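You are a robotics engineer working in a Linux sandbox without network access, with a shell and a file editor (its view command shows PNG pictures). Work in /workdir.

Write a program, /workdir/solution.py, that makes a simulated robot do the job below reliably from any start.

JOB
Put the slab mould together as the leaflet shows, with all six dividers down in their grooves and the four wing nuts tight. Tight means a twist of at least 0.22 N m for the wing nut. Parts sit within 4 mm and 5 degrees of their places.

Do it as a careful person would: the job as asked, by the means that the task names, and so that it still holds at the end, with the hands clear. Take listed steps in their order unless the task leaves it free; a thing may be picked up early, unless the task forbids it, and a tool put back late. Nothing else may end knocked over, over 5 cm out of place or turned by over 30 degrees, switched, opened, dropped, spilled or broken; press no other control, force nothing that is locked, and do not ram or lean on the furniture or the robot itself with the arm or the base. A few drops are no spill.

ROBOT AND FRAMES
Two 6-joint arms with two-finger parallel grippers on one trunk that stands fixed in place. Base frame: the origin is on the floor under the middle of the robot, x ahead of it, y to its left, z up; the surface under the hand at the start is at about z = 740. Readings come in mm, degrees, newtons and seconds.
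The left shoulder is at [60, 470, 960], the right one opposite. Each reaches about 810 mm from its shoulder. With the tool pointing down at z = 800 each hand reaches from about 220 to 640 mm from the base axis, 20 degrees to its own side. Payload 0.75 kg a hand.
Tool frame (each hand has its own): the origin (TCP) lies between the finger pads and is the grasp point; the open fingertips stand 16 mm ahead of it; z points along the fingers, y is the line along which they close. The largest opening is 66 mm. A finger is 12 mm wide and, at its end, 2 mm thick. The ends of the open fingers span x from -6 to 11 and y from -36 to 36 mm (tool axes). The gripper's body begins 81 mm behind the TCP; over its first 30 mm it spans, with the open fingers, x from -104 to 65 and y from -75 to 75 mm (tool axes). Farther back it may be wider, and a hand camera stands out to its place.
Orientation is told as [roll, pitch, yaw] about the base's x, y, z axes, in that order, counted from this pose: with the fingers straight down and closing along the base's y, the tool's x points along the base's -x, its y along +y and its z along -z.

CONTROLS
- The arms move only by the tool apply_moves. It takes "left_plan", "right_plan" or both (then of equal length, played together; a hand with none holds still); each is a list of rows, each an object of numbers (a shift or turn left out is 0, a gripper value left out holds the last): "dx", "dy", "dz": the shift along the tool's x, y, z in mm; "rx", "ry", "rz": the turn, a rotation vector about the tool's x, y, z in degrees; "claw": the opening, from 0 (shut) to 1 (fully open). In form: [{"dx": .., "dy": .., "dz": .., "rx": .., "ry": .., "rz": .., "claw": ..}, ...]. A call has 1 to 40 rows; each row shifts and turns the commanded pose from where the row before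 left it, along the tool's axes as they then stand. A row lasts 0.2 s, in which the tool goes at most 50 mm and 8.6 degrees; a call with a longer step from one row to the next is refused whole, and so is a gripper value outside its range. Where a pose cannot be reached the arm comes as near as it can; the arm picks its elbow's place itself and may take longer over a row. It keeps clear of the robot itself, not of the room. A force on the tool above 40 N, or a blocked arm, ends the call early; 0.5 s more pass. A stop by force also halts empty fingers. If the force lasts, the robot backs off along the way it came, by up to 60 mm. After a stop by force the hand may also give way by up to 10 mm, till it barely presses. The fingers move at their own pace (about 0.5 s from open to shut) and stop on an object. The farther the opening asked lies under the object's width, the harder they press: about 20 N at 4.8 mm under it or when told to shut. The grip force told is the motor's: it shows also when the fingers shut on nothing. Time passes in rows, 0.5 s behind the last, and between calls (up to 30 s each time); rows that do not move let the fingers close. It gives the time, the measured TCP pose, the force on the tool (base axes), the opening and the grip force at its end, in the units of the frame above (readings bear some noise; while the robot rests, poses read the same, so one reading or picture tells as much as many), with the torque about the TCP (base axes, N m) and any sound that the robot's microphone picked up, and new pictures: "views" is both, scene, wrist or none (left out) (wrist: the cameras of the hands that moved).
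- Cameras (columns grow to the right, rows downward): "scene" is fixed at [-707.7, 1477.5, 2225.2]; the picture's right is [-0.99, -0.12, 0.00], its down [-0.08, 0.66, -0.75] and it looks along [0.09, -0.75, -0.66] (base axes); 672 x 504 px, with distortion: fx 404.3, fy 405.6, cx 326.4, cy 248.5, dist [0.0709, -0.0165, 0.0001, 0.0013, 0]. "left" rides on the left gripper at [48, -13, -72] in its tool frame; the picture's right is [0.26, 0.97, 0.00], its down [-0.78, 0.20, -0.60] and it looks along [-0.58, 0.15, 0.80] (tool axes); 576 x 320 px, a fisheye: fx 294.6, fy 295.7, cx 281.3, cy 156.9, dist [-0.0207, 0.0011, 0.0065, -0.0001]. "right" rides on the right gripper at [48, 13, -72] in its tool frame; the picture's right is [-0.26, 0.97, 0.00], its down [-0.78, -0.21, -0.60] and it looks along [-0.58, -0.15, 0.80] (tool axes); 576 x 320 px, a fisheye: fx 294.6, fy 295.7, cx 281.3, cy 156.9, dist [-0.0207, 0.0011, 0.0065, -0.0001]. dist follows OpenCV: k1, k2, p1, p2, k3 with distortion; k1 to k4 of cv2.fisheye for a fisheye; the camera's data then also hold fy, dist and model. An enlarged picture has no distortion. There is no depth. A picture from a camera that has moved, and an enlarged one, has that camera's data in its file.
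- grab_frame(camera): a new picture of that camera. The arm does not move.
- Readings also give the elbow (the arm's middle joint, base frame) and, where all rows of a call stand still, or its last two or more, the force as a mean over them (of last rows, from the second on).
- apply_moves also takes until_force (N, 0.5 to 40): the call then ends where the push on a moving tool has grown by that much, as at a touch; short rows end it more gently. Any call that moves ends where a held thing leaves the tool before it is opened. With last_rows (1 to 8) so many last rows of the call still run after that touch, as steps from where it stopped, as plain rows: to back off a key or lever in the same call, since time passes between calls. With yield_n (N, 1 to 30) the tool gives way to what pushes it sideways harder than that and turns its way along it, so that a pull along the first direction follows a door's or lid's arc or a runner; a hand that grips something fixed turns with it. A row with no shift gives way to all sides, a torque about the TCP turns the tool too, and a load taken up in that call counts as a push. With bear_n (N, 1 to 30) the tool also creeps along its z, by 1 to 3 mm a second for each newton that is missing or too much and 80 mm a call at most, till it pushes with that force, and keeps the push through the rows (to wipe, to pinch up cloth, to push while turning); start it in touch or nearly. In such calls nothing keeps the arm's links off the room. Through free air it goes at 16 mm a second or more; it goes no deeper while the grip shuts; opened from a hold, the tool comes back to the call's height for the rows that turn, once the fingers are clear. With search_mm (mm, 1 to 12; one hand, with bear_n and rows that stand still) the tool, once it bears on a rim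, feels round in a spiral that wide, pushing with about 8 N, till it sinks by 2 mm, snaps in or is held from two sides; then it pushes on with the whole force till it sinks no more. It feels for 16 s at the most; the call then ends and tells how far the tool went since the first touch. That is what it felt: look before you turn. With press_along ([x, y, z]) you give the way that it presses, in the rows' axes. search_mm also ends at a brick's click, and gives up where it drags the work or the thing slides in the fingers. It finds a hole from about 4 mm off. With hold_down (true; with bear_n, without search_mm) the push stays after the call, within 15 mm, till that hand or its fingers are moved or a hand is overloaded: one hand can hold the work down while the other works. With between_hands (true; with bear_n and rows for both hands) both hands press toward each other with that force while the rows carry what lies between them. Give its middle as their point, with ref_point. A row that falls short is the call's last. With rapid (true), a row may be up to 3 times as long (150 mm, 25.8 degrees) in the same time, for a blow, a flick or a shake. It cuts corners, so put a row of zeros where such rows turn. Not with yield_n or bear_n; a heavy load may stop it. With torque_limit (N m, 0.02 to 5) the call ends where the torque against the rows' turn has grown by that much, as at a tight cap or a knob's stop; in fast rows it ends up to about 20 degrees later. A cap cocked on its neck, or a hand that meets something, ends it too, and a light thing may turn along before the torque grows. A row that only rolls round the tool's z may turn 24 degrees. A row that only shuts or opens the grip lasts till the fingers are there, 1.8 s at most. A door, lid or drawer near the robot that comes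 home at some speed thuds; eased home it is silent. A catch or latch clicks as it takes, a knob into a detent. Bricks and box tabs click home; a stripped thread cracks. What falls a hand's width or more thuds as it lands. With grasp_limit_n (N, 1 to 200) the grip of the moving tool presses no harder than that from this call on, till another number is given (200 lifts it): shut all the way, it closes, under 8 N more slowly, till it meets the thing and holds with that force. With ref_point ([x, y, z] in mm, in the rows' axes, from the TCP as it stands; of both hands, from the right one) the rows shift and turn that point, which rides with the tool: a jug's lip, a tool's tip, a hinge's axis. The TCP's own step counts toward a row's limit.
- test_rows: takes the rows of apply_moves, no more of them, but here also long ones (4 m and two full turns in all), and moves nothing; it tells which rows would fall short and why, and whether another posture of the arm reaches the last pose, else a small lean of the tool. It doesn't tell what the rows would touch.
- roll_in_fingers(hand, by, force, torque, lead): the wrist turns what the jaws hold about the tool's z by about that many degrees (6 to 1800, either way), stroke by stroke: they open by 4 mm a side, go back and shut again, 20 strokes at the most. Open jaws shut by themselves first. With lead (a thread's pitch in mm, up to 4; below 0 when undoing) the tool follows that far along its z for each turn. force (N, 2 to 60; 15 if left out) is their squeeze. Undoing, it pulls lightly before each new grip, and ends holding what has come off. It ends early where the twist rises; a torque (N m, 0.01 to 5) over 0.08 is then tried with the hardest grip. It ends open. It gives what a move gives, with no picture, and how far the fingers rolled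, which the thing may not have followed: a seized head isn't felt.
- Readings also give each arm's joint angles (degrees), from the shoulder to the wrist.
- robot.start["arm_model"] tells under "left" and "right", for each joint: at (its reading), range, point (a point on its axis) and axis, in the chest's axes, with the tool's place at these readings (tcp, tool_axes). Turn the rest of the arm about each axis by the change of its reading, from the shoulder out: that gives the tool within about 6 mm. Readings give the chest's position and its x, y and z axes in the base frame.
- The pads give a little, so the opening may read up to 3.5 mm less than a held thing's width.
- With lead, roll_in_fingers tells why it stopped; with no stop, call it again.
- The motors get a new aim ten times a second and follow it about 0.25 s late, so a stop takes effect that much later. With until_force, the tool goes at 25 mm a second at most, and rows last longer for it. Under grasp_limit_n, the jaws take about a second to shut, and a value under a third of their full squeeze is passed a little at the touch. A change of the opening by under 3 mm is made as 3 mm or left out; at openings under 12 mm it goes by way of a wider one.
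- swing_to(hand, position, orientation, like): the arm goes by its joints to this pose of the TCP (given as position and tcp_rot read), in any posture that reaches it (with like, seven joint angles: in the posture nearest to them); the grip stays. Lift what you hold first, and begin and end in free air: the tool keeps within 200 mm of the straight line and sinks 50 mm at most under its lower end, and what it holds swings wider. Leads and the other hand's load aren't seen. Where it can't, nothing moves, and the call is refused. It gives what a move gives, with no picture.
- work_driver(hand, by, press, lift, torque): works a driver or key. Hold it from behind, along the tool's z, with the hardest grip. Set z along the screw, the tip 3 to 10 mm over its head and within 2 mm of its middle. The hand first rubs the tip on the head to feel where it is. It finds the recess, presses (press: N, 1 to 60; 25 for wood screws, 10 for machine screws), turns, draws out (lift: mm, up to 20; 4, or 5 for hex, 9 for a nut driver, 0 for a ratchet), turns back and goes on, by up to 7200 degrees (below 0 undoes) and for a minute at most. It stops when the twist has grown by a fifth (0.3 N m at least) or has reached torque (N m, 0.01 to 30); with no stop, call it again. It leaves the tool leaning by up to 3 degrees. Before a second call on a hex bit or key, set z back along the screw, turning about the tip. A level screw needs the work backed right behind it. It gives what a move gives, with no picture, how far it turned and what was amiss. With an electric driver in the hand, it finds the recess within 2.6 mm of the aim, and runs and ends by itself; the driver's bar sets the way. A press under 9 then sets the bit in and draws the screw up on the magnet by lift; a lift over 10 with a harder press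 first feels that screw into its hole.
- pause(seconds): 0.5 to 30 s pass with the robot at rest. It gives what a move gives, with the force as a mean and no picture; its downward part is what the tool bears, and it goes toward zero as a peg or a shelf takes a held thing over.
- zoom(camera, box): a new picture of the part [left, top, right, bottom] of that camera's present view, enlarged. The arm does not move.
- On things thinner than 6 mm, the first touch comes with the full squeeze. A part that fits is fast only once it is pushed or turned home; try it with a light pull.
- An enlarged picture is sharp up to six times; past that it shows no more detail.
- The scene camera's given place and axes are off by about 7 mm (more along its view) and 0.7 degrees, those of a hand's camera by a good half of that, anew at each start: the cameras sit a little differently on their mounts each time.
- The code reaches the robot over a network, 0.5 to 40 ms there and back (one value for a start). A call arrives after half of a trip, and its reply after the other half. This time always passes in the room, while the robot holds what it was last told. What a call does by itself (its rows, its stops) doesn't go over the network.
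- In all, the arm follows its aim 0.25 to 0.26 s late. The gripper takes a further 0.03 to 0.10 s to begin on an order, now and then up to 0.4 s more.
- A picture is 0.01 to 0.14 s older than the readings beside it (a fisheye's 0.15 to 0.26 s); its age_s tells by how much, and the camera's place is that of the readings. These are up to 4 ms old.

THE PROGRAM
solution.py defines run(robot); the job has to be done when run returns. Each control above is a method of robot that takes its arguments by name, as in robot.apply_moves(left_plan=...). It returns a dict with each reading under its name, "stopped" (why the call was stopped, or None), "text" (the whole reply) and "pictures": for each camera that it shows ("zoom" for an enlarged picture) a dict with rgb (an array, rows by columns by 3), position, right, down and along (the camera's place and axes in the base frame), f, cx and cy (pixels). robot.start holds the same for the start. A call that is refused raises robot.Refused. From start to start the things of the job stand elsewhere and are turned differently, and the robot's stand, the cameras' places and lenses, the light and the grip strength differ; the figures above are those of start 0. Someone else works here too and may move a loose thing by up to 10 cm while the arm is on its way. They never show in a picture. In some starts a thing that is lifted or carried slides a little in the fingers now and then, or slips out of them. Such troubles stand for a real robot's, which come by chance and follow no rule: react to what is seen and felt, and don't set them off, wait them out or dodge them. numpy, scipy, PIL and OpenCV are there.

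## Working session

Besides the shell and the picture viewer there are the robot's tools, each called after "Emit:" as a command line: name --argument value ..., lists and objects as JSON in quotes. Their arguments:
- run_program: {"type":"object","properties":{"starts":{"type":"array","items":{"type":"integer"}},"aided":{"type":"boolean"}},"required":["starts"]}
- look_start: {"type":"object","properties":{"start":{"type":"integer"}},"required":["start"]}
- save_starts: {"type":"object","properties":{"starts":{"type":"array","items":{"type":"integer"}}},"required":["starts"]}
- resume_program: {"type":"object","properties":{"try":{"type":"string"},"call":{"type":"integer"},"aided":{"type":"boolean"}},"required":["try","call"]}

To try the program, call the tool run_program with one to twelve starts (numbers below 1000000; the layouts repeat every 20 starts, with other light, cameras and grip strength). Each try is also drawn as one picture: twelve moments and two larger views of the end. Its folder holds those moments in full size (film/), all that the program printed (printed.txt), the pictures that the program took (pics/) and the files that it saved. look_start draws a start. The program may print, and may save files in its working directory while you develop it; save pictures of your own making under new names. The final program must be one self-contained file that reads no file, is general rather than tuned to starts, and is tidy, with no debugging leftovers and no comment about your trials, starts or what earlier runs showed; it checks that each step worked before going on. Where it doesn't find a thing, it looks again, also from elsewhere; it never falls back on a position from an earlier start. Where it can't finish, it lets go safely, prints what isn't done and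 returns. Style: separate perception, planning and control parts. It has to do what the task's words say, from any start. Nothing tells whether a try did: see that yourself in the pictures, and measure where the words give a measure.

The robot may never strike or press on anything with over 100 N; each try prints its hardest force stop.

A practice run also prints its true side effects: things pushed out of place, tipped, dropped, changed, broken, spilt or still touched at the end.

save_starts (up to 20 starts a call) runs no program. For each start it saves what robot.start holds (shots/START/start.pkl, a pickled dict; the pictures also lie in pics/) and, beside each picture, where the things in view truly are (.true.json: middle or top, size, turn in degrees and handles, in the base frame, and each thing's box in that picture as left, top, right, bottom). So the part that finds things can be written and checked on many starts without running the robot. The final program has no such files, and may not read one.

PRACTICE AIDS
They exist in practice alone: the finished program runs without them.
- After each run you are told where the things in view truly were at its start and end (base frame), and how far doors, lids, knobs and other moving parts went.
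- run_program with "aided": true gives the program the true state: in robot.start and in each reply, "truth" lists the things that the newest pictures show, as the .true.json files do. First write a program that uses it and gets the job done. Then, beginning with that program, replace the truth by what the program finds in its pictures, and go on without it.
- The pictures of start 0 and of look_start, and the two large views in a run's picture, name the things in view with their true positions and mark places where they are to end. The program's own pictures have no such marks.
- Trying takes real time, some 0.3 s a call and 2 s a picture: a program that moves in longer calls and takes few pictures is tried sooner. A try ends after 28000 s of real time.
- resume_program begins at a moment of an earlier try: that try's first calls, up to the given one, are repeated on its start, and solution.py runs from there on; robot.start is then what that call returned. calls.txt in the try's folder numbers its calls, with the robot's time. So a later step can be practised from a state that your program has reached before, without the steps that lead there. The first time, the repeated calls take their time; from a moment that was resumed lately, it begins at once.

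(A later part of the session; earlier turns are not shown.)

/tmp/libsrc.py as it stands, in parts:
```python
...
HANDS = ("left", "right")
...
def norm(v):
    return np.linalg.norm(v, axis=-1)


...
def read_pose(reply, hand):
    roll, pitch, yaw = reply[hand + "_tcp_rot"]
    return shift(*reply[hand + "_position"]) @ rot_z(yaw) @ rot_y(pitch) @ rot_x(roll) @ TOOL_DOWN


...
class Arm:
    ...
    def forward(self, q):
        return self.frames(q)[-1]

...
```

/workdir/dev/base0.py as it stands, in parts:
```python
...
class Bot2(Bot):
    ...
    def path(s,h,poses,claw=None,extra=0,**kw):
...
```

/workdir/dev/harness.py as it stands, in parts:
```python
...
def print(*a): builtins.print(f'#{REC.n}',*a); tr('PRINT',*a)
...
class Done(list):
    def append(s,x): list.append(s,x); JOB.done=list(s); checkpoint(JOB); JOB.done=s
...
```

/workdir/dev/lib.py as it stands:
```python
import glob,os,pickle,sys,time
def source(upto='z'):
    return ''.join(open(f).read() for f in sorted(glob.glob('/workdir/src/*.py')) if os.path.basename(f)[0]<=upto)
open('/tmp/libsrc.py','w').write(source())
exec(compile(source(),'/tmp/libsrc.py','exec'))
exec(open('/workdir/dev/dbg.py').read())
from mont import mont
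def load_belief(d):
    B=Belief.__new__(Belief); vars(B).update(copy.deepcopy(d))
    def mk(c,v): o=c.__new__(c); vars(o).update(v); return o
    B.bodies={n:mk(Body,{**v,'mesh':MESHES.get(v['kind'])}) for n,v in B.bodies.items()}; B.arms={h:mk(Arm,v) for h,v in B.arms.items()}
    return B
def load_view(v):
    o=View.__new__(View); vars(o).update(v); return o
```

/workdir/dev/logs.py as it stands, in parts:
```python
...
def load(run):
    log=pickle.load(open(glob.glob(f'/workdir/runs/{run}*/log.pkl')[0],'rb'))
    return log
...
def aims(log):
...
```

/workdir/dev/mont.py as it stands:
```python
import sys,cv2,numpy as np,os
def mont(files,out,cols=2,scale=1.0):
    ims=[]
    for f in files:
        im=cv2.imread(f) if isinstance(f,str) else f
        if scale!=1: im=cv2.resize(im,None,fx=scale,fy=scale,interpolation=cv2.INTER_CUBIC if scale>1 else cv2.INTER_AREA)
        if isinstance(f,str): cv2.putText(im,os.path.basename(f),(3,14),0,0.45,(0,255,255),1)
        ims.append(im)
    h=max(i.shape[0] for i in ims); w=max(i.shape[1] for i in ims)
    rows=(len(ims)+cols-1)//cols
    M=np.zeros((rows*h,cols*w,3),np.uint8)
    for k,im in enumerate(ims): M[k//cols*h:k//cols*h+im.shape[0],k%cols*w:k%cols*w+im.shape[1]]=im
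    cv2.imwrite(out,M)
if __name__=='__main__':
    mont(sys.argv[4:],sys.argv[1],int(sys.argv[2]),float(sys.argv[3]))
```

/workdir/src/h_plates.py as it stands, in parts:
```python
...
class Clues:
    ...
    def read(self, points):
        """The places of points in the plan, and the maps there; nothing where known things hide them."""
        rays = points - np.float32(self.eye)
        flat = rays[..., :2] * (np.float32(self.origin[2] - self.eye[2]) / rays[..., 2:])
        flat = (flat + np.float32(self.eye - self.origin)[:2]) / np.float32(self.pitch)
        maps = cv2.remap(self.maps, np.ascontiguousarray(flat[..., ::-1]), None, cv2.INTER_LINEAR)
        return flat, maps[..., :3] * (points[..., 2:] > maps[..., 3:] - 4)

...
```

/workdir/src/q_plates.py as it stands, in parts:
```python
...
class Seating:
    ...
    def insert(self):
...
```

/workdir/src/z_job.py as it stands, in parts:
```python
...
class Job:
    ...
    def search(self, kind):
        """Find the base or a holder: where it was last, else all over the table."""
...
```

View /tmp/m.png

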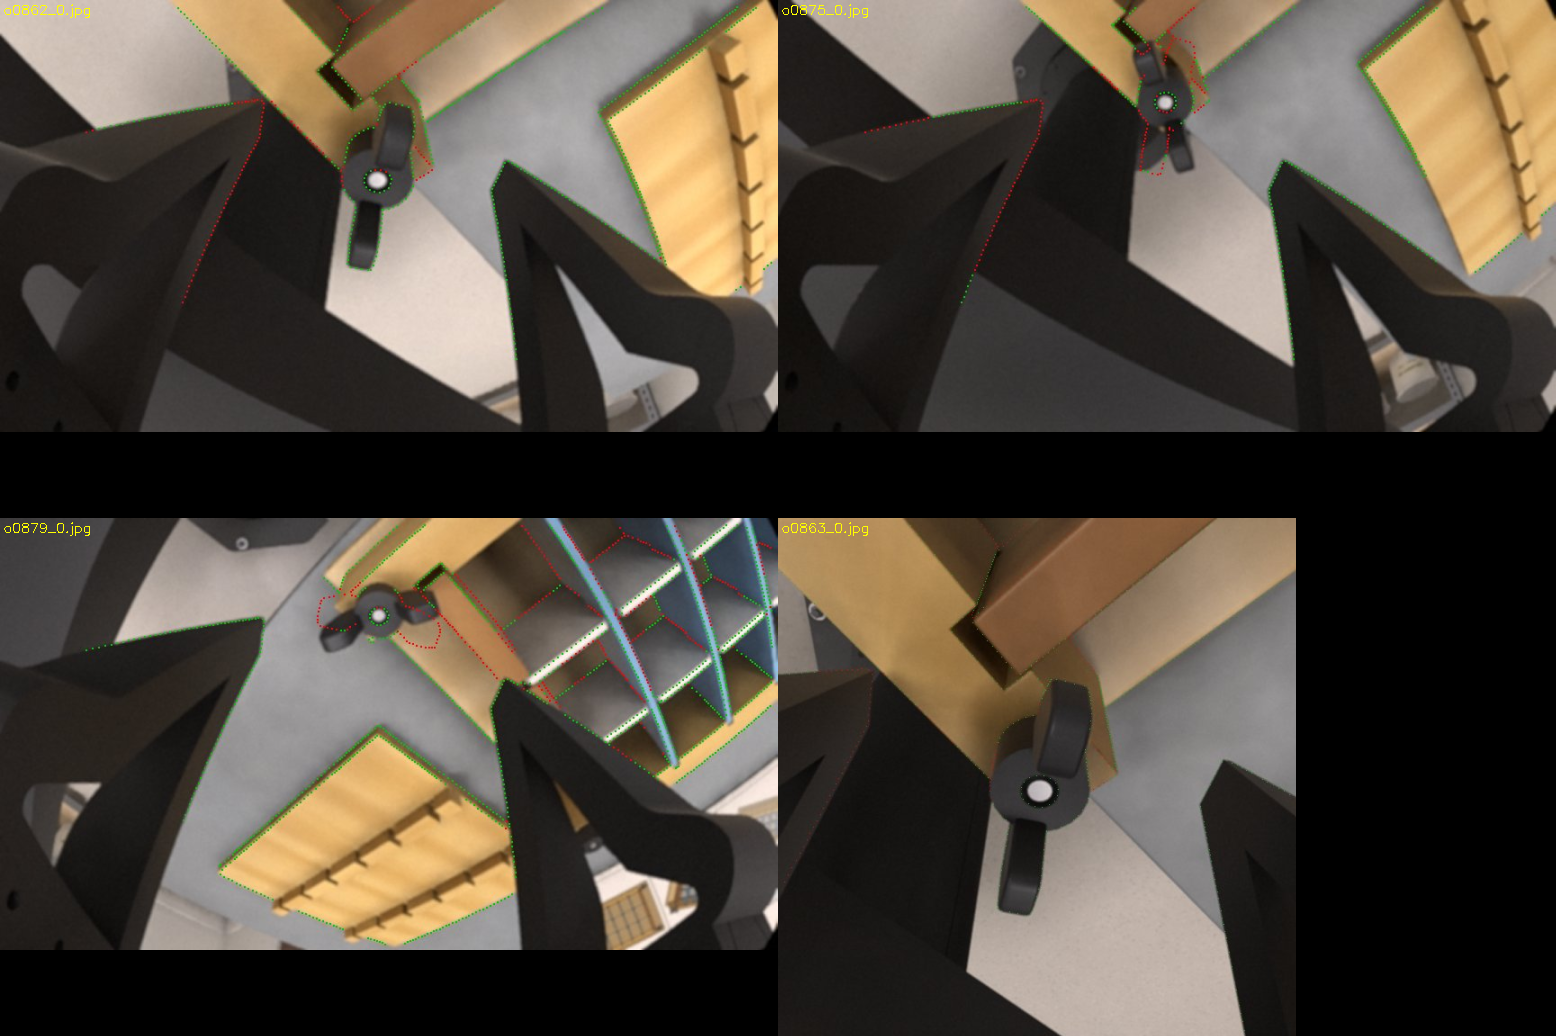

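```bash
cd /workdir; f=runs/027_start12/trace.txt; grep -v "   fit" $f | awk -F'[# ]' '($2>=28 && $2<=135) || ($2>=570 && $2<=740)' | cut -c1-215
```

```text
#35 front 246.0 back 631.3312914829388 ('base', array([491.8, 121.8])) ('wall holder', array([467.5, 412.1])) ('divider holder', array([ 486.4, -198.1]))
#35 CHECKPOINT  ['survey'] t 75.0
#38 spot [344. 386. 758.] nut #0 [342.2 389.9 759.6] tilt 90 yaw 175 roll 1 true-est [-5.2  7.1 -1.6] yaw 176.0 tilt 90
#39 spot [398. 394. 758.] nut #1 [397.6 393.9 761.9] tilt 0 yaw -4 roll -0 true-est [-5.6  7.1  0.1] yaw -4.0 tilt 0
#40 spot [318. 316. 758.] nut #2 [316.6 319.5 750.1] tilt 83 yaw 149 roll 20 true-est [-4.6  6.5 -1.1] yaw 149.0 tilt 83
#41 spot [558. 300. 758.] None
#42 spot [240. 298. 758.] None
#43 spot [396. 280. 758.] None
#46 spot [392. 284. 758.] None
#49 spot [576. 300. 758.] None
#52 spot [578. 300. 758.] None
#53 spot [446. 372. 758.] None
#54 spot [480. 364. 758.] None
#57 spot [468. 518. 758.] nut #3 [468.4 516.8 749.7] tilt 77 yaw -3 roll -2 true-est [-5.4  7.2  1.3] yaw -3.0 tilt 76
#60 sight True nut #2 [315.  319.1 750.8] tilt 83 yaw 148 roll 21 true-est [-3.   6.9 -1.8] yaw 149.0 tilt 83 in tool [-57.    9.8 119.4] gap 66.0
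#63 sight True nut #2 [314.7 319.  750. ] tilt 83 yaw 148 roll 20 true-est [-2.7  7.  -1. ] yaw 149.0 tilt 83 in tool [-61.3  12.7 112.7] gap 66.0
#63 == take left nut #2 tips askew 59 lean 24
#66 sight True nut #2 [315.1 319.  750.5] tilt 83 yaw 149 roll 20 true-est [-3.1  7.  -1.5] yaw 149.0 tilt 83 in tool [14.8 -2.1 49. ] gap 54.0
#69 sight True nut #2 [315.  319.1 750.3] tilt 83 yaw 148 roll 20 true-est [-3.   6.9 -1.3] yaw 149.0 tilt 83 in tool [0.8 0.6 9.3] gap 54.0
#75 !! apply_moves: ['stopped in row 1 (left hand): the force on the tool passed its limit at 51 N (the readings are from after the stop); the commanded pose is now the measured one']
#75 PRINT gathering the nuts: the left hand did not get hold of the nut #2
#75 CHECKPOINT trouble ['survey'] t 132.9
#80 spot [278. 296. 758.] nut #2 [282.8 303.1 753.6] tilt 89 yaw -127 roll 16 true-est [ 2.2  7.9 -5.6] yaw -127.0 tilt 90
#83 sight True nut #2 [284.2 302.7 750.3] tilt 90 yaw -126 roll 16 true-est [ 0.8  8.3 -2.3] yaw -127.0 tilt 90 in tool [-58.8  15.3 117.7] gap 65.8
#86 sight True nut #2 [284.7 302.5 748.8] tilt 89 yaw -126 roll 16 true-est [ 0.3  8.5 -0.8] yaw -127.0 tilt 90 in tool [-61.3  13.9 112.4] gap 65.8
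#86 == take left nut #2 wing askew 90 lean 8
#89 sight True nut #2 [285.  302.  749.3] tilt 90 yaw -126 roll 16 true-est [-0.   9.  -1.3] yaw -127.0 tilt 90 in tool [22.8  1.4 53.6] gap 37.8
#92 sight True nut #2 [285.  302.2 749.1] tilt 90 yaw -126 roll 15 true-est [ 0.   8.8 -1.1] yaw -127.0 tilt 90 in tool [18.1  1.9  9.7] gap 37.8
#98 sight True nut #2 [286.6 303.2 778.1] tilt 89 yaw -122 roll 15 true-est [ 0.4  7.8 -0.1] yaw -122.0 tilt 89 in tool [19.2  1.   9.7] gap 19.2
#98 set down [411. 352. 760.] tilt 90 lean 8
#101 sight True nut #2 [397.4 350.7 790.2] tilt 90 yaw -74 roll -0 true-est [ 0.6  7.3 -1.2] yaw -75.0 tilt 90 in tool [19.2  1.   9.8] gap 19.2
#106 spot [401. 349. 759.] nut #2 [399.7 350.7 757.1] tilt 89 yaw -75 roll 4 true-est [1.3 6.3 0.9] yaw -76.0 tilt 90
#106 right_nut True nut #2
#106 CHECKPOINT  ['gathering the nuts'] t 179.5
#124 hauled to [370.  94.  90.] at [367.  92.] 91.0 {'left': ((139.0, 95.0), np.float64(-78.53700833367603), 0), 'right': ((-139.0, 95.0), np.float64(96.770735057917), 0)}
#571 check ends [-0.6 -0.3  0.6 -0.6  0.6  1. ] lag [1.2 0.7 3.8] pad [ 0.1 -0.1 40.8] lean -0.9 gap 2.8 true-est [ 0.3  2.8 -0.8] yaw 179.0 tilt 1 179.9
#571 lowered True
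#577 released short #5 [-0.1  0.7  0.  -0.1 -0.2 -0. ]
#577 CHECKPOINT  ['short 3'] t 880.0
#580 sight True nut #0 [351.8 392.3 757.9] tilt 90 yaw 177 roll -14 true-est [0.2 3.7 0.1] yaw 177.0 tilt 90 in tool [-63.3  14.4 120.9] gap 65.6
#583 sight True nut #0 [350.5 393.9 759.4] tilt 90 yaw 177 roll -15 true-est [ 1.5  2.1 -1.4] yaw 177.0 tilt 90 in tool [-63.2  11.8 107.7] gap 65.6
#583 == take left nut #0 wing askew 90 lean 0
#586 sight True nut #0 [351.  394.2 759.5] tilt 90 yaw 177 roll -15 true-est [ 1.   1.8 -1.5] yaw 177.0 tilt 90 in tool [17.3 -2.5 55.8] gap 37.6
#589 sight True nut #0 [350.7 394.3 758.8] tilt 89 yaw 177 roll -14 true-est [ 1.3  1.7 -0.8] yaw 177.0 tilt 90 in tool [16.6 -0.9 11.8] gap 37.6
#592 !! apply_moves: ['stopped in row 5 (left hand): the held thing left the tool; the commanded pose is now the measured one']
#592 PRINT standing the nuts up: the nut #0 has slipped out of the hand
#592 CHECKPOINT trouble ['short 3'] t 902.2
#598 spot [352. 392. 758.] nut #0 [352.2 396.6 760.2] tilt 89 yaw 176 roll -17 true-est [-0.2  0.4 -2.2] yaw 176.0 tilt 90
#601 sight True nut #0 [353.4 394.6 758.3] tilt 90 yaw 176 roll -15 true-est [-1.4  2.4 -0.3] yaw 176.0 tilt 90 in tool [-60.8  14.6 116.2] gap 66.0
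#604 sight True nut #0 [351.8 395.6 759.1] tilt 90 yaw 176 roll -15 true-est [ 0.2  1.4 -1.1] yaw 176.0 tilt 90 in tool [-62.3  12.3 109.9] gap 66.0
#604 == take left nut #0 wing askew 90 lean 0
#607 sight True nut #0 [352.4 396.1 759.4] tilt 90 yaw 176 roll -16 true-est [-0.4  0.9 -1.4] yaw 176.0 tilt 90 in tool [17.7 -1.4 55.2] gap 38.0
#610 sight True nut #0 [352.8 396.1 759.6] tilt 89 yaw 176 roll -15 true-est [-0.8  0.9 -1.6] yaw 176.0 tilt 90 in tool [15.6 -1.2  9.8] gap 38.0
#617 sight True nut #0 [347.7 398.5 789.8] tilt 88 yaw -8 roll 8 true-est [0.3 1.5 0.2] yaw 171.0 tilt 88 in tool [18.8 -0.4  8.3] gap 19.2
#617 set down [411. 472. 761.] tilt 89 lean 8
#620 sight True nut #0 [411.1 485.3 787.1] tilt 89 yaw -5 roll 0 true-est [0.9 0.7 0.9] yaw 174.0 tilt 89 in tool [18.8 -0.4  8.2] gap 19.2
#626 spot [412. 484. 761.] nut #0 [412.7 486.6 759. ] tilt 115 yaw 176 roll 1 true-est [ 0.3  1.4 -1. ] yaw 176.0 tilt 115
#626 right_nut True nut #0
#629 sight True nut #2 [401.4 355.2 758.8] tilt 90 yaw -76 roll 14 true-est [-0.4  1.8 -0.8] yaw -76.0 tilt 90 in tool [-57.9  12.5 117. ] gap 66.0
#632 sight True nut #2 [401.2 355.4 758.1] tilt 90 yaw -76 roll 16 true-est [-0.2  1.6 -0.1] yaw -76.0 tilt 90 in tool [-63.   13.3 112.5] gap 66.0
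#632 == take left nut #2 tips askew 46 lean 44
#635 sight True nut #2 [401.  354.4 758.7] tilt 90 yaw -76 roll 17 true-est [ 0.   2.6 -0.7] yaw -76.0 tilt 90 in tool [-22.9  -4.3  46.7] gap 54.0
#640 sight True nut #2 [400.6 354.5 758.2] tilt 89 yaw -75 roll 16 true-est [ 0.4  2.5 -0.2] yaw -76.0 tilt 90 in tool [ 5.  -2.8 13.9] gap 54.0
#645 sight True nut #2 [402.  360.1 784.7] tilt 90 yaw 103 roll -16 true-est [-0.   0.9  1.3] yaw -76.0 tilt 89 in tool [ 5.6  0.4 13.6] gap 38.8
#645 set down [348. 357. 750.] tilt 3 lean 44
#648 sight True nut #2 [343.5 358.5 791.9] tilt 3 yaw 145 roll -3 true-est [ 0.5  1.5 -1.9] yaw -36.0 tilt 3 in tool [ 5.6  0.4 13.5] gap 38.8
#654 spot [349. 358. 764.] nut #2 [347.9 356.9 761.9] tilt 0 yaw 146 roll 0 true-est [2.1 2.1 0.1] yaw -35.0 tilt 0
#654 right_nut True nut #2
#657 sight False nut #3 [471.3 520.9 753.5] tilt 75 yaw -1 roll -1 true-est [ 2.7  6.1 -2.5] yaw 11.0 tilt 77 in tool [-61.   10.7 115.4] gap 65.8
#658 spot [471. 521. 754.] nut #3 [474.2 527.  751.8] tilt 75 yaw 11 roll -3 true-est [-0.2 -0.  -0.8] yaw 11.0 tilt 77
#661 sight True nut #3 [473.9 527.2 751.7] tilt 76 yaw 11 roll -3 true-est [ 0.1 -0.2 -0.7] yaw 11.0 tilt 77 in tool [-62.8  12.3 114. ] gap 65.8
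#661 == take left nut #3 tips askew 40 lean 36
#664 sight True nut #3 [474.1 527.2 751.7] tilt 77 yaw 12 roll -3 true-est [-0.1 -0.2 -0.7] yaw 11.0 tilt 77 in tool [23.5  1.3 48.3] gap 53.8
#670 !! apply_moves: ['stopped in row 2 (left hand): the force on the tool passed its limit at 42 N (the readings are from after the stop); the commanded pose is now the measured one']
#671 sight True nut #3 [474.1 527.1 751.5] tilt 77 yaw 12 roll -3 true-est [-0.1 -0.1 -0.5] yaw 12.0 tilt 77 in tool [ 2.9 -0.1 16.8] gap 54.0
#673 !! apply_moves: ['stopped in row 2 (left hand): the force on the tool passed its limit at 40 N (the readings are from after the stop); the commanded pose is now the measured one']
#674 !! apply_moves: ['stopped in row 2 (left hand): the force on the tool passed its limit at 40 N (the readings are from after the stop); the commanded pose is now the measured one']
#676 !! apply_moves: ['stopped in row 1 (left hand): the force on the tool passed its limit at 56 N (the readings are from after the stop); the commanded pose is now the measured one']
#677 PRINT standing the nuts up: the left hand did not get hold of the nut #3
#677 CHECKPOINT trouble ['short 3'] t 1017.3
#682 spot [470. 528. 758.] nut #3 [472.8 525.3 752.7] tilt 77 yaw 13 roll -4 true-est [ 1.2  1.7 -1.7] yaw 13.0 tilt 77
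#685 sight True nut #0 [413.8 485.7 757.1] tilt 113 yaw 177 roll 1 true-est [0.2 0.3 0.9] yaw 176.0 tilt 115 in tool [-61.4  15.8 111.7] gap 66.0
#688 sight True nut #0 [413.2 486.2 757.4] tilt 114 yaw 176 roll 0 true-est [ 0.8 -0.2  0.6] yaw 176.0 tilt 115 in tool [-62.7  13.9 112.7] gap 66.0
#688 == take left nut #0 tips askew 114 lean 0
#691 sight True nut #0 [413.5 485.7 758.3] tilt 114 yaw 177 roll -1 true-est [ 0.5  0.3 -0.3] yaw 176.0 tilt 115 in tool [-3.  -1.1 53.5] gap 54.0
#694 sight True nut #0 [413.5 485.9 758.4] tilt 115 yaw 176 roll 0 true-est [ 0.5  0.1 -0.4] yaw 176.0 tilt 115 in tool [-0.7  0.1  8.7] gap 54.0
#698 sight True nut #0 [408.8 487.2 788.6] tilt 115 yaw -6 roll -4 true-est [ 4.2 -0.2 -0.6] yaw 176.0 tilt 114 in tool [-0.9  0.3  8.8] gap 38.8
#698 set down [417. 497. 759.] tilt 90 lean 24
#701 sight True nut #0 [410.6 488.5 786.1] tilt 91 yaw 130 roll -3 true-est [ 1.4  0.5 -0.1] yaw -49.0 tilt 90 in tool [-0.9  0.3  8.7] gap 38.8
#708 spot [410. 490. 760.] nut #0 [408.6 491.9 759.3] tilt 91 yaw -50 roll 15 true-est [-0.6  0.1 -1.3] yaw -50.0 tilt 90
#708 right_nut True nut #0
#711 sight True nut #3 [472.8 527.2 752.9] tilt 78 yaw 13 roll -4 true-est [ 1.2 -0.2 -1.9] yaw 13.0 tilt 77 in tool [-60.2  11.5 112.7] gap 65.8
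#714 sight True nut #3 [473.3 526.8 751. ] tilt 77 yaw 13 roll -4 true-est [ 0.7  0.2 -0. ] yaw 13.0 tilt 77 in tool [-63.2  13.  114.8] gap 65.8
#714 == take left nut #3 tips askew 93 lean 16
#717 sight True nut #3 [473.2 526.7 752.3] tilt 76 yaw 13 roll -4 true-est [ 0.8  0.3 -1.3] yaw 13.0 tilt 77 in tool [-11.4   2.3  54.8] gap 53.8
#720 sight True nut #3 [473.3 526.4 752.4] tilt 76 yaw 13 roll -4 true-est [ 0.7  0.6 -1.4] yaw 13.0 tilt 77 in tool [-1.3 -2.6 12.1] gap 53.8
#724 sight True nut #3 [475.6 525.5 779.9] tilt 77 yaw 14 roll -3 true-est [ 0.4  0.5 -0.9] yaw 14.0 tilt 77 in tool [-1.3  0.4 13. ] gap 38.8
#724 set down [364. 453. 759.] tilt 91 lean 4
#727 sight True nut #3 [355.2 444.1 792.1] tilt 91 yaw -49 roll 1 true-est [ 0.8  0.9 -0.1] yaw -49.0 tilt 91 in tool [-1.4  0.4 13.3] gap 38.8
#732 spot [357. 446. 759.] nut #3 [355.8 446.5 758.8] tilt 90 yaw -50 roll 15 true-est [-0.8  0.5 -0.8] yaw -50.0 tilt 90
#732 right_nut True nut #3
#735 sight True nut #0 [406.9 492.4 760.6] tilt 90 yaw -50 roll 14 true-est [ 1.1 -0.4 -2.6] yaw -50.0 tilt 90 in tool [-65.5  11.  112.5] gap 66.0
#738 sight True nut #0 [407.7 491.9 758.8] tilt 90 yaw -50 roll 14 true-est [ 0.3  0.1 -0.8] yaw -50.0 tilt 90 in tool [-66.1  12.8 113.2] gap 66.0
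#738 == take left nut #0 tips askew 46 lean 44
```

```bash
cd /workdir; f=runs/027_start14/trace.txt; grep -v "   fit" $f | awk -F'[# ]' '($2>=28 && $2<=160)' | cut -c1-215
```

```text
#37 front 244.5 back 614.1191592485427 ('base', array([477.3,  56.3])) ('wall holder', array([437.6, 384.9])) ('divider holder', array([ 457.7, -242.4]))
#37 CHECKPOINT  ['survey'] t 76.0
#40 spot [368. 366. 758.] nut #0 [367.9 365.8 762. ] tilt 0 yaw -3 roll -0 true-est [-1.9 -2.8  0. ] yaw -4.0 tilt 0
#41 spot [366. 318. 758.] nut #1 [364.8 318.7 761.9] tilt 0 yaw -3 roll -0 true-est [-1.8 -2.7  0.1] yaw -4.0 tilt 0
#42 spot [320. 296. 758.] nut #2 [315.2 310.4 760.7] tilt 91 yaw -60 roll -0 true-est [-1.2 -2.4 -2.7] yaw -60.0 tilt 90
#43 spot [456. 276. 758.] nut #3 [461.6 259.3 749.1] tilt 90 yaw 9 roll -0 true-est [-1.6 -3.3 -1.1] yaw 9.0 tilt 90
#46 sight True nut #3 [462.2 258.1 748.8] tilt 90 yaw 9 roll -0 true-est [-2.2 -2.1 -0.8] yaw 9.0 tilt 90 in tool [-62.9  16.2 118. ] gap 65.9
#49 sight True nut #3 [462.  258.  748.7] tilt 90 yaw 9 roll -0 true-est [-2.  -2.  -0.7] yaw 9.0 tilt 90 in tool [-63.3  15.4 117.7] gap 65.9
#49 == take left nut #3 tips askew 58 lean 32
#52 sight True nut #3 [461.4 257.5 749.2] tilt 90 yaw 9 roll -0 true-est [-1.4 -1.5 -1.2] yaw 9.0 tilt 90 in tool [22.7  3.7 49.7] gap 54.0
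#57 sight False nut #3 [461.4 257.5 749.2] tilt 90 yaw 9 roll -0 true-est [-1.4 -1.5 -1.2] yaw 9.0 tilt 90 in tool [-1.4  0.5 12.2] gap 54.0
#58 sight False nut #3 [461.4 257.5 749.2] tilt 90 yaw 9 roll -0 true-est [-1.4 -1.5 -1.2] yaw 9.0 tilt 90 in tool [-1.4  0.5 12.2] gap 54.0
#58 PRINT gathering the nuts: the nut #3 was pushed aside
#58 CHECKPOINT trouble ['survey'] t 103.7
#62 spot [458. 266. 758.] nut #3 [460.8 258.3 748.9] tilt 89 yaw 9 roll -1 true-est [-0.8 -2.3 -0.9] yaw 9.0 tilt 90
#65 sight True nut #3 [461.2 257.7 748.9] tilt 90 yaw 9 roll -0 true-est [-1.2 -1.7 -0.9] yaw 9.0 tilt 90 in tool [-59.2  14.1 119. ] gap 65.9
#68 sight True nut #3 [461.  257.8 748.6] tilt 90 yaw 9 roll -0 true-est [-1.  -1.8 -0.6] yaw 9.0 tilt 90 in tool [-61.8  13.8 119.3] gap 65.9
#68 == take left nut #3 tips askew 58 lean 32
#71 sight True nut #3 [460.8 257.1 749. ] tilt 89 yaw 9 roll -0 true-est [-0.8 -1.1 -1. ] yaw 9.0 tilt 90 in tool [22.3  2.2 49.3] gap 54.0
#74 sight False nut #3 [460.8 257.1 749. ] tilt 89 yaw 9 roll -0 true-est [-0.8 -1.1 -1. ] yaw 9.0 tilt 90 in tool [-0.5 -0.9 12.5] gap 54.0
#75 sight False nut #3 [460.8 257.1 749. ] tilt 89 yaw 9 roll -0 true-est [-0.8 -1.1 -1. ] yaw 9.0 tilt 90 in tool [-0.5 -0.9 12.5] gap 54.0
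#75 PRINT gathering the nuts: the nut #3 was pushed aside
#75 CHECKPOINT trouble ['survey'] t 131.2
#79 spot [460. 264. 758.] nut #3 [460.9 257.8 748.8] tilt 88 yaw 9 roll -1 true-est [-0.9 -1.8 -0.8] yaw 9.0 tilt 90
#82 sight True nut #3 [460.9 257.3 748.9] tilt 90 yaw 8 roll -0 true-est [-0.9 -1.3 -0.9] yaw 9.0 tilt 90 in tool [-61.5  13.3 119.1] gap 65.9
#85 sight True nut #3 [460.6 257.4 748.6] tilt 90 yaw 9 roll -0 true-est [-0.6 -1.4 -0.6] yaw 9.0 tilt 90 in tool [-61.9  14.8 120.1] gap 65.9
#85 == take left nut #3 tips askew 58 lean 32
#88 sight True nut #3 [460.5 256.7 749. ] tilt 89 yaw 9 roll -0 true-est [-0.5 -0.7 -1. ] yaw 9.0 tilt 90 in tool [22.   1.9 50.2] gap 54.0
#93 sight False nut #3 [460.5 256.7 749. ] tilt 89 yaw 9 roll -0 true-est [-0.5 -0.7 -1. ] yaw 9.0 tilt 90 in tool [ 0.2 -0.8 12.2] gap 54.1
#94 sight False nut #3 [460.5 256.7 749. ] tilt 89 yaw 9 roll -0 true-est [-0.5 -0.7 -1. ] yaw 9.0 tilt 90 in tool [ 0.2 -0.8 12.2] gap 54.1
#94 PRINT gathering the nuts: the nut #3 was pushed aside
#94 CHECKPOINT trouble ['survey'] t 160.4
#98 spot [460. 264. 758.] nut #3 [460.5 257.3 749.3] tilt 89 yaw 9 roll -1 true-est [-0.5 -1.3 -1.3] yaw 9.0 tilt 90
#101 sight True nut #3 [460.4 256.8 748.8] tilt 90 yaw 8 roll -1 true-est [-0.4 -0.8 -0.8] yaw 9.0 tilt 90 in tool [-61.4  13.  121.1] gap 65.9
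#104 sight True nut #3 [460.2 257.1 748.6] tilt 90 yaw 9 roll -0 true-est [-0.2 -1.1 -0.6] yaw 9.0 tilt 90 in tool [-61.8  17.4 120.6] gap 65.9
#104 == take left nut #3 tips askew 58 lean 32
#107 sight True nut #3 [460.1 256.3 749. ] tilt 90 yaw 9 roll -0 true-est [-0.1 -0.3 -1. ] yaw 9.0 tilt 90 in tool [23.4  2.6 48.9] gap 54.0
#112 sight False nut #3 [460.1 256.3 749. ] tilt 90 yaw 9 roll -0 true-est [-0.1 -0.3 -1. ] yaw 9.0 tilt 90 in tool [-0.1 -0.2 11.8] gap 54.0
#113 sight False nut #3 [460.1 256.3 749. ] tilt 90 yaw 9 roll -0 true-est [-0.1 -0.3 -1. ] yaw 9.0 tilt 90 in tool [-0.1 -0.2 11.8] gap 54.0
#113 PRINT gathering the nuts: the nut #3 was pushed aside
#113 CHECKPOINT trouble ['survey'] t 189.2
#117 spot [460. 262. 758.] nut #3 [460.4 256.9 749.2] tilt 89 yaw 9 roll -1 true-est [-0.4 -0.9 -1.2] yaw 9.0 tilt 90
#120 sight True nut #3 [460.2 256.4 748.9] tilt 90 yaw 8 roll -0 true-est [-0.2 -0.4 -0.9] yaw 9.0 tilt 90 in tool [-61.2  12.5 120.5] gap 65.9
#123 sight True nut #3 [460.  256.6 748.7] tilt 90 yaw 9 roll -0 true-est [ 0.  -0.6 -0.7] yaw 9.0 tilt 90 in tool [-60.9  16.5 119.8] gap 65.9
#123 == take left nut #3 tips askew 58 lean 32
#126 sight True nut #3 [459.9 255.7 749. ] tilt 89 yaw 9 roll -0 true-est [ 0.1  0.3 -1. ] yaw 9.0 tilt 90 in tool [24.4  2.9 49.5] gap 54.0
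#129 sight True nut #3 [460.1 255.7 748.7] tilt 89 yaw 9 roll 0 true-est [-0.1  0.3 -0.7] yaw 9.0 tilt 90 in tool [-0.3 -0.9 11.6] gap 54.0
#133 sight True nut #3 [458.4 256.  776.1] tilt 90 yaw -172 roll -1 true-est [ 0.6  0.  -0.1] yaw 8.0 tilt 90 in tool [-1.4  0.2 11.9] gap 38.8
#133 set down [304. 359. 752.] tilt 15 lean 44
#136 sight True nut #3 [303.4 364.6 795.9] tilt 14 yaw -10 roll -1 true-est [ 0.6 -0.6  0.1] yaw 170.0 tilt 14 in tool [-1.7  0.3 12.5] gap 38.8
#142 spot [305. 363. 763.] nut #3 [304.2 358.5 761.9] tilt 0 yaw 170 roll -0 true-est [0.8 1.5 0.1] yaw 170.0 tilt 0
#142 right_nut True nut #3
#142 CHECKPOINT  ['gathering the nuts'] t 237.5
#158 hauled to [370.  59.  90.] at [369.  60.] 90.7 {'left': ((139.0, 95.0), np.float64(-101.79573426046576), 0), 'right': ((-139.0, 95.0), np.float64(79.0418547492277), 0)}
#158 CHECKPOINT  ['placing the base'] t 264.8
#158 == carry side #2 left [ 0.  0. 31.] faces [-0.07  0.   -1.  ] side #2 [436.8 404.4 775. ] yaw -4 pitch -0 roll 1 tilt 1 true-est [ 0.2 -2.4  0. ] yaw -4.0 tilt 0
```

```bash
cd /workdir; cat > dev/forces.py <<'EOF'
from logs import *
run,lo,hi=sys.argv[1],int(sys.argv[2]),int(sys.argv[3]); hand=sys.argv[4] if len(sys.argv)>4 else None
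log=load(run)
for n,h,arm,tr,q,rep in aims(log):
    if lo<=n<=hi and hand in(None,h):
        A=arm.forward(tr[-1]) if tr[-1] is not None else np.eye(4); P=read_pose(rep,h)
        print(n,h,len(tr),'pos',P[:3,3].round(1),'aim-pos',(A-P)[:3,3].round(1),'F',rep[h+'_ft_force'],'gap',rep[h+'_finger_gap'],'STOP' if rep['stopped'] else '')
EOF
cd dev; python3 forces.py 027_start12 64 78 left; echo; python3 forces.py 027_start12 662 678 left; cd ..;  python3 dev/mont.py /tmp/m.png 3 0.8 runs/027_start12/o0069_0.jpg runs/027_start12/o0671_0.jpg runs/027_start14/o0129_0.jpg runs/027_start14/o0126_0.jpg runs/027_start12/o0664_0.jpg runs/027_start12/o0066_0.jpg
```

```text
64 left 27 pos [307.8 332.6 795.1] aim-pos [ 0.3 -0.1  2.4] F [1.1, -0.3, 2.1] gap 54.0 
67 left 2 pos [304.8 330.2 779.1] aim-pos [-0.7 -1.9  2.3] F [1.2, -0.5, 1.8] gap 54.0 
68 left 5 pos [302.9 328.8 753.7] aim-pos [ 5.6 -3.6  3.7] F [-2.9, 1.3, 2.0] gap 54.0 
70 left 2 pos [303.  328.8 753.7] aim-pos [ 7.6 -0.7  2.9] F [-5.7, 1.6, 5.3] gap 53.6 
71 left 2 pos [303.2 328.7 753.7] aim-pos [8.1 0.1 1.9] F [-5.9, 2.0, 8.1] gap 53.4 
72 left 2 pos [303.2 328.6 753.6] aim-pos [6.6 1.4 0.7] F [-4.0, 1.4, 10.3] gap 53.2 
73 left 2 pos [303.1 328.7 753.5] aim-pos [ 4.8  2.8 -0.4] F [-5.8, 0.2, 17.2] gap 53.2 
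74 left 4 pos [304.6 327.6 753.7] aim-pos [ 3.3  3.9 -0.6] F [-2.1, -1.6, 14.0] gap 0.0 
75 left 4 pos [294.3 336.5 754.4] aim-pos [13.6 -5.  -1.3] F [-0.4, -0.6, 3.1] gap 30.8 STOP
76 left 13 pos [303.8 342.8 848. ] aim-pos [4.6 0.1 5.1] F [-0.8, -0.2, -3.5] gap 30.8 
77 left 19 pos [305.5 310.9 970.8] aim-pos [ 1.7 -2.2  2.4] F [-3.2, 2.9, -1.3] gap 65.8 

662 left 13 pos [495.  515.8 818.1] aim-pos [ 2.  -0.9  2.6] F [0.8, -1.0, 2.2] gap 53.8 
665 left 2 pos [493.8 516.5 801. ] aim-pos [ 6.5 -2.5  5.6] F [-3.6, -0.5, 1.6] gap 53.8 
666 left 5 pos [493.3 514.9 779.6] aim-pos [ 6.  -2.4 -0.5] F [-6.8, -0.5, 11.5] gap 54.4 
667 left 2 pos [493.6 515.  779.5] aim-pos [-0.5  2.5 -9.3] F [-0.9, -4.0, 19.8] gap 54.6 
668 left 2 pos [493.7 515.1 779.4] aim-pos [ -2.1   2.7 -15.7] F [-5.5, -2.9, 26.6] gap 54.8 
669 left 2 pos [493.7 515.4 779.2] aim-pos [ -2.7   2.4 -21.4] F [-7.4, -3.5, 32.6] gap 54.8 
670 left 2 pos [493.3 515.2 779.7] aim-pos [ -3.2   2.4 -27.8] F [-2.5, -0.4, 3.8] gap 54.0 STOP
672 left 2 pos [494.9 516.9 779.4] aim-pos [ -1.    0.2 -24.2] F [-14.9, -2.5, 33.0] gap 55.6 
673 left 2 pos [494.3 516.5 779.8] aim-pos [ -6.6  -3.5 -30.6] F [-2.3, -1.0, 4.8] gap 54.0 STOP
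674 left 2 pos [495.2 515.7 780.1] aim-pos [ -7.3  -2.8 -31. ] F [-2.7, -1.7, 4.2] gap 54.0 STOP
675 left 2 pos [496.  516.4 779.4] aim-pos [ -8.8   0.2 -30.6] F [-9.0, -4.2, 36.7] gap 55.2 
676 left 4 pos [496.3 517.4 781.5] aim-pos [ -9.1  -0.8 -32.7] F [1.2, 0.3, 0.8] gap 51.2 STOP
677 left 4 pos [495.9 517.5 781.6] aim-pos [ 0.4 -0.1 -0.1] F [-0.9, 1.1, 0.1] gap 54.2 
678 left 13 pos [489.9 516.9 840.1] aim-pos [7.3 0.4 9.6] F [-0.4, 0.0, -3.2] gap 54.2 
```

View /tmp/m.png

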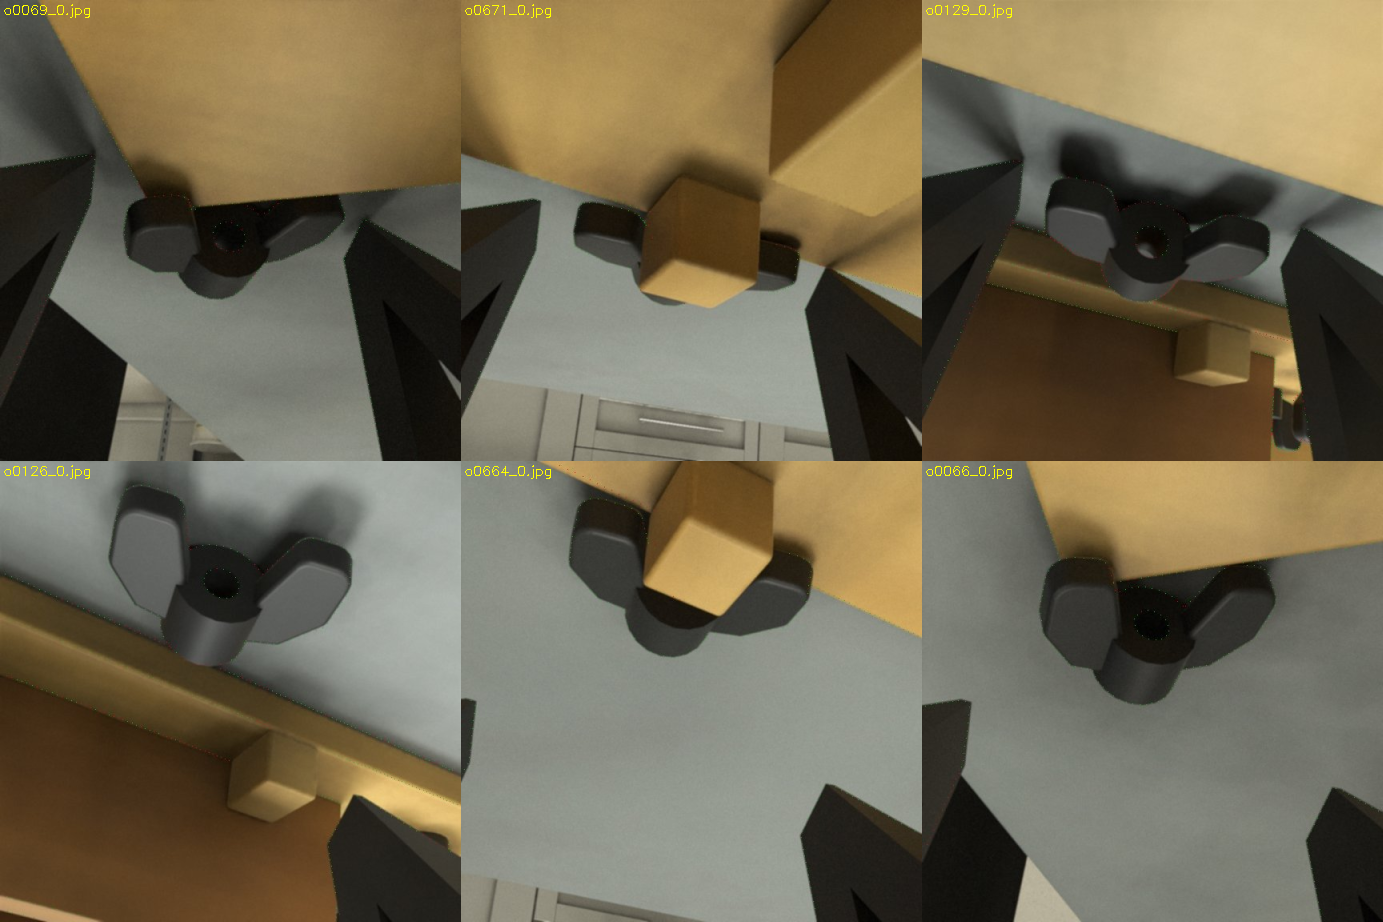

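```bash
cd /workdir; grep -A0 "^#12[69]\|^#13[36]" runs/027_start14/trace.txt | grep fit | cut -c1-200; cat > /tmp/fz.py <<'EOF'
import sys; sys.path.insert(0,'/workdir/dev')
from logs import *
import re
F=[]
for s in (3,6,7,8,9,11,13,14,16,17):
    log=load(f'027_start{s}')
    for i,(n,kw,r) in enumerate(log):
        if n=='apply_moves' and not isinstance(r,str):
            for h in HANDS:
                if h+'_plan' in kw: F.append((s,i,len(kw[h+'_plan']),r[h+'_position'][2],*r[h+'_ft_force'],r[h+'_finger_gap']))
F=np.array(F)
for name,m in (('high',F[:,3]>870),('short open',(F[:,2]<=3)&(F[:,7]>20)&(F[:,7]<58)),('short held',(F[:,2]<=3)&(F[:,7]<20)),('all',F[:,3]>0)):
    print(name,m.sum(),np.percentile(F[m,6],[0,1,10,50,90,97,99,99.7,100]))
m=(F[:,2]<=3)&(F[:,6]>7); print(F[m][:40])
print(F[norm(F[:,4:7])>22])
EOF
python3 /tmp/fz.py
```

```text
#126    fit end #0:84/0.63 nut #3:126/0.80 wall holder:186/0.80 z2 9
#129    fit base:40/1.00 end #0:75/0.93 nut #0:11/0.91 nut #3:118/0.52 wall holder:79/0.66 z2 7
#133    fit base:10/0.70 end #0:138/1.00 end #1:85/0.99 nut #3:113/0.83 side #2:126/1.00 side #3:136/0.99 wall holder:144/0.81 z2 6
#136    fit nut #0:22/0.73 nut #2:36/0.47 nut #3:116/0.94 side #2:85/0.99 wall holder:72/0.97 z2 16
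high 837 [-5.3  -4.46 -3.2   0.1   1.9   2.5   2.9   3.2   3.9 ]
short open 858 [-5.2  -4.14 -3.    0.8   2.5   6.83 12.04 14.79 22.2 ]
short held 615 [-9.1  -6.42 -3.1  -1.2   1.3   2.4   4.6   5.48  6.  ]
all 6983 [-9.1  -4.5  -3.    0.2   2.4   4.9   9.12 13.42 22.2 ]
[[  3.  521.    2.  770.9  -5.1   2.2  11.6  54. ]
 [  3.  522.    2.  770.8  -0.2  -1.9  13.4  53.7]
 [  3.  523.    2.  770.7   0.5  -1.4  12.9  53.4]
 [  6.  492.    2.  760.7  -4.6  -0.3   8.2  53.4]
 [  7.  579.    2.  771.   -2.2   1.5   7.4  53.9]
 [  8.  518.    2.  767.1   4.1   0.2   9.5  53.5]
 [  8.  519.    2.  767.1  -4.    1.2  11.7  53.8]
 [ 11.  551.    2.  765.3  -3.6   0.2   7.1  53.9]
 [ 11.  581.    2.  761.4  -4.4   1.5   8.7  53.6]
 [ 11.  582.    2.  761.3  -2.7   1.   12.1  53.4]
 [ 11.  583.    2.  761.2  -2.4   2.5  17.9  53.4]
 [ 13.   74.    2.  768.2  -4.5   0.5  11.2  23.5]
 [ 13.   75.    2.  767.9 -12.1   4.8  12.7  23.5]
 [ 13.   76.    2.  767.6 -14.1   5.9  16.1  23.5]
 [ 13.   77.    2.  768.6 -17.6   8.   22.2  23.5]
 [ 13.  531.    2.  767.8   0.3  -1.3   7.5  53.7]
 [ 13.  532.    2.  767.7   0.8  -1.   11.8  54.1]
 [ 13.  533.    2.  767.7   2.2  -0.7  12.   54.1]
 [ 13.  534.    2.  767.7   0.5   0.9  13.2  54.1]
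 [ 13.  536.    2.  767.7  -2.1   2.8  13.8  54.1]
 [ 13.  537.    2.  767.7  -2.    2.2  11.7  54.1]
 [ 13.  538.    2.  767.6  -0.6   1.4  11.9  53.7]
 [ 13.  539.    2.  767.6  -0.4   2.   11.4  53.4]
 [ 14.  561.    2.  768.2  -4.7   0.6   9.1  54.1]
 [ 14.  566.    2.  768.2  -1.4  -0.1   7.6  53.6]]
[[ 13.   76.    2.  767.6 -14.1   5.9  16.1  23.5]
 [ 13.   77.    2.  768.6 -17.6   8.   22.2  23.5]]
```

```bash
cd /workdir; for s in 3 6 7 8 9 11 12 13 14 16 17; do grep -B1 "sight True" runs/027_start$s/trace.txt | python3 -c "
import sys,re
L=sys.stdin.read().split('\n'); v=[]
for a,b in zip(L,L[1:]):
    m=re.search(r'sight True (nut #\d)',b)
    if m and 'fit' in a:
        k=re.search(m[1]+r':(\d+)/([\d.]+)',a)
        if k: v.append(float(k[2]))
print($s,len(v),sorted(v)[:10], sorted(v)[len(v)//2])"; done; grep "sight False" runs/027_start*/trace.txt | cut -c6-210 | grep -v start14
```

```text
3 51 [0.65, 0.74, 0.78, 0.79, 0.79, 0.8, 0.81, 0.81, 0.81, 0.81] 0.91
6 34 [0.75, 0.78, 0.81, 0.81, 0.82, 0.84, 0.84, 0.85, 0.86, 0.88] 0.92
7 50 [0.56, 0.57, 0.57, 0.62, 0.75, 0.77, 0.77, 0.78, 0.78, 0.79] 0.9
8 56 [0.64, 0.69, 0.78, 0.79, 0.81, 0.81, 0.83, 0.83, 0.84, 0.84] 0.9
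9 32 [0.54, 0.77, 0.79, 0.81, 0.82, 0.82, 0.83, 0.84, 0.84, 0.84] 0.9
11 42 [0.68, 0.76, 0.78, 0.79, 0.79, 0.79, 0.79, 0.8, 0.8, 0.81] 0.88
12 83 [0.51, 0.55, 0.57, 0.61, 0.67, 0.73, 0.73, 0.74, 0.75, 0.76] 0.89
13 44 [0.78, 0.79, 0.8, 0.82, 0.83, 0.83, 0.84, 0.85, 0.85, 0.85] 0.91
14 58 [0.52, 0.68, 0.78, 0.8, 0.81, 0.82, 0.82, 0.82, 0.83, 0.83] 0.89
16 50 [0.7, 0.75, 0.77, 0.78, 0.79, 0.79, 0.8, 0.81, 0.83, 0.85] 0.92
17 59 [0.76, 0.77, 0.78, 0.78, 0.79, 0.8, 0.82, 0.83, 0.83, 0.83] 0.93
027_start12/trace.txt:#657 sight False nut #3 [471.3 520.9 753.5] tilt 75 yaw -1 roll -1 true-est [ 2.7  6.1 -2.5] yaw 11.0 tilt 77 in tool [-61.   10.7 115.4] gap 65.8
027_start12/trace.txt:#963 sight False nut #1 [399.6 398.2 762.3] tilt 0 yaw -4 roll -0 true-est [11.4  1.8 -0.3] yaw -2.0 tilt 0 in tool [-3.5  3.4 49.1] gap 37.8
027_start13/trace.txt:#784 sight False nut #2 [378.1 289.  762.4] tilt 1 yaw -7 roll -1 true-est [ 19.9 -13.   -0.4] yaw -12.0 tilt 0 in tool [-6.6  1.8 50.6] gap 37.7
027_start17/trace.txt:#539 sight False nut #2 [307.1 304.1 759. ] tilt 87 yaw 50 roll -4 true-est [-48.1  -9.1 -11. ] yaw 126.0 tilt 90 in tool [-61.6   8.5 114.7] gap 65.3
027_start17/trace.txt:#955 sight False nut #3 [453.  199.2 846.8] tilt 1 yaw 121 roll 1 true-est [ 5.   0.8 -3.8] yaw 100.0 tilt 1 in tool [-1.3  0.3  4.7] gap 14.8
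027_start3/trace.txt:#44 sight False nut #3 [270.  324.1 750.5] tilt 90 yaw 87 roll -29 true-est [-1.   0.9 -0.5] yaw 87.0 tilt 89 in tool [-57.   11.5 114.5] gap 66.0
027_start6/trace.txt:#511 sight False nut #0 [338.5 365.2 761.9] tilt 1 yaw -1 roll 0 true-est [13.5 -4.2  0.1] yaw -7.0 tilt 0 in tool [-1.9  2.9 52.9] gap 37.4
027_start6/trace.txt:#648 sight False nut #1 [340.2 504.5 761.7] tilt 0 yaw 164 roll -0 true-est [-37.2 -32.5   0.3] yaw -43.0 tilt 0 in tool [ 4.1  0.2 46.9] gap 37.8
027_start9/trace.txt:#749 sight False nut #2 [275.9 -85.9 855. ] tilt 1 yaw -144 roll -1 true-est [ 2.1  1.9 -1. ] yaw 50.0 tilt 1 in tool [1.1 0.  5.2] gap 15.4
```

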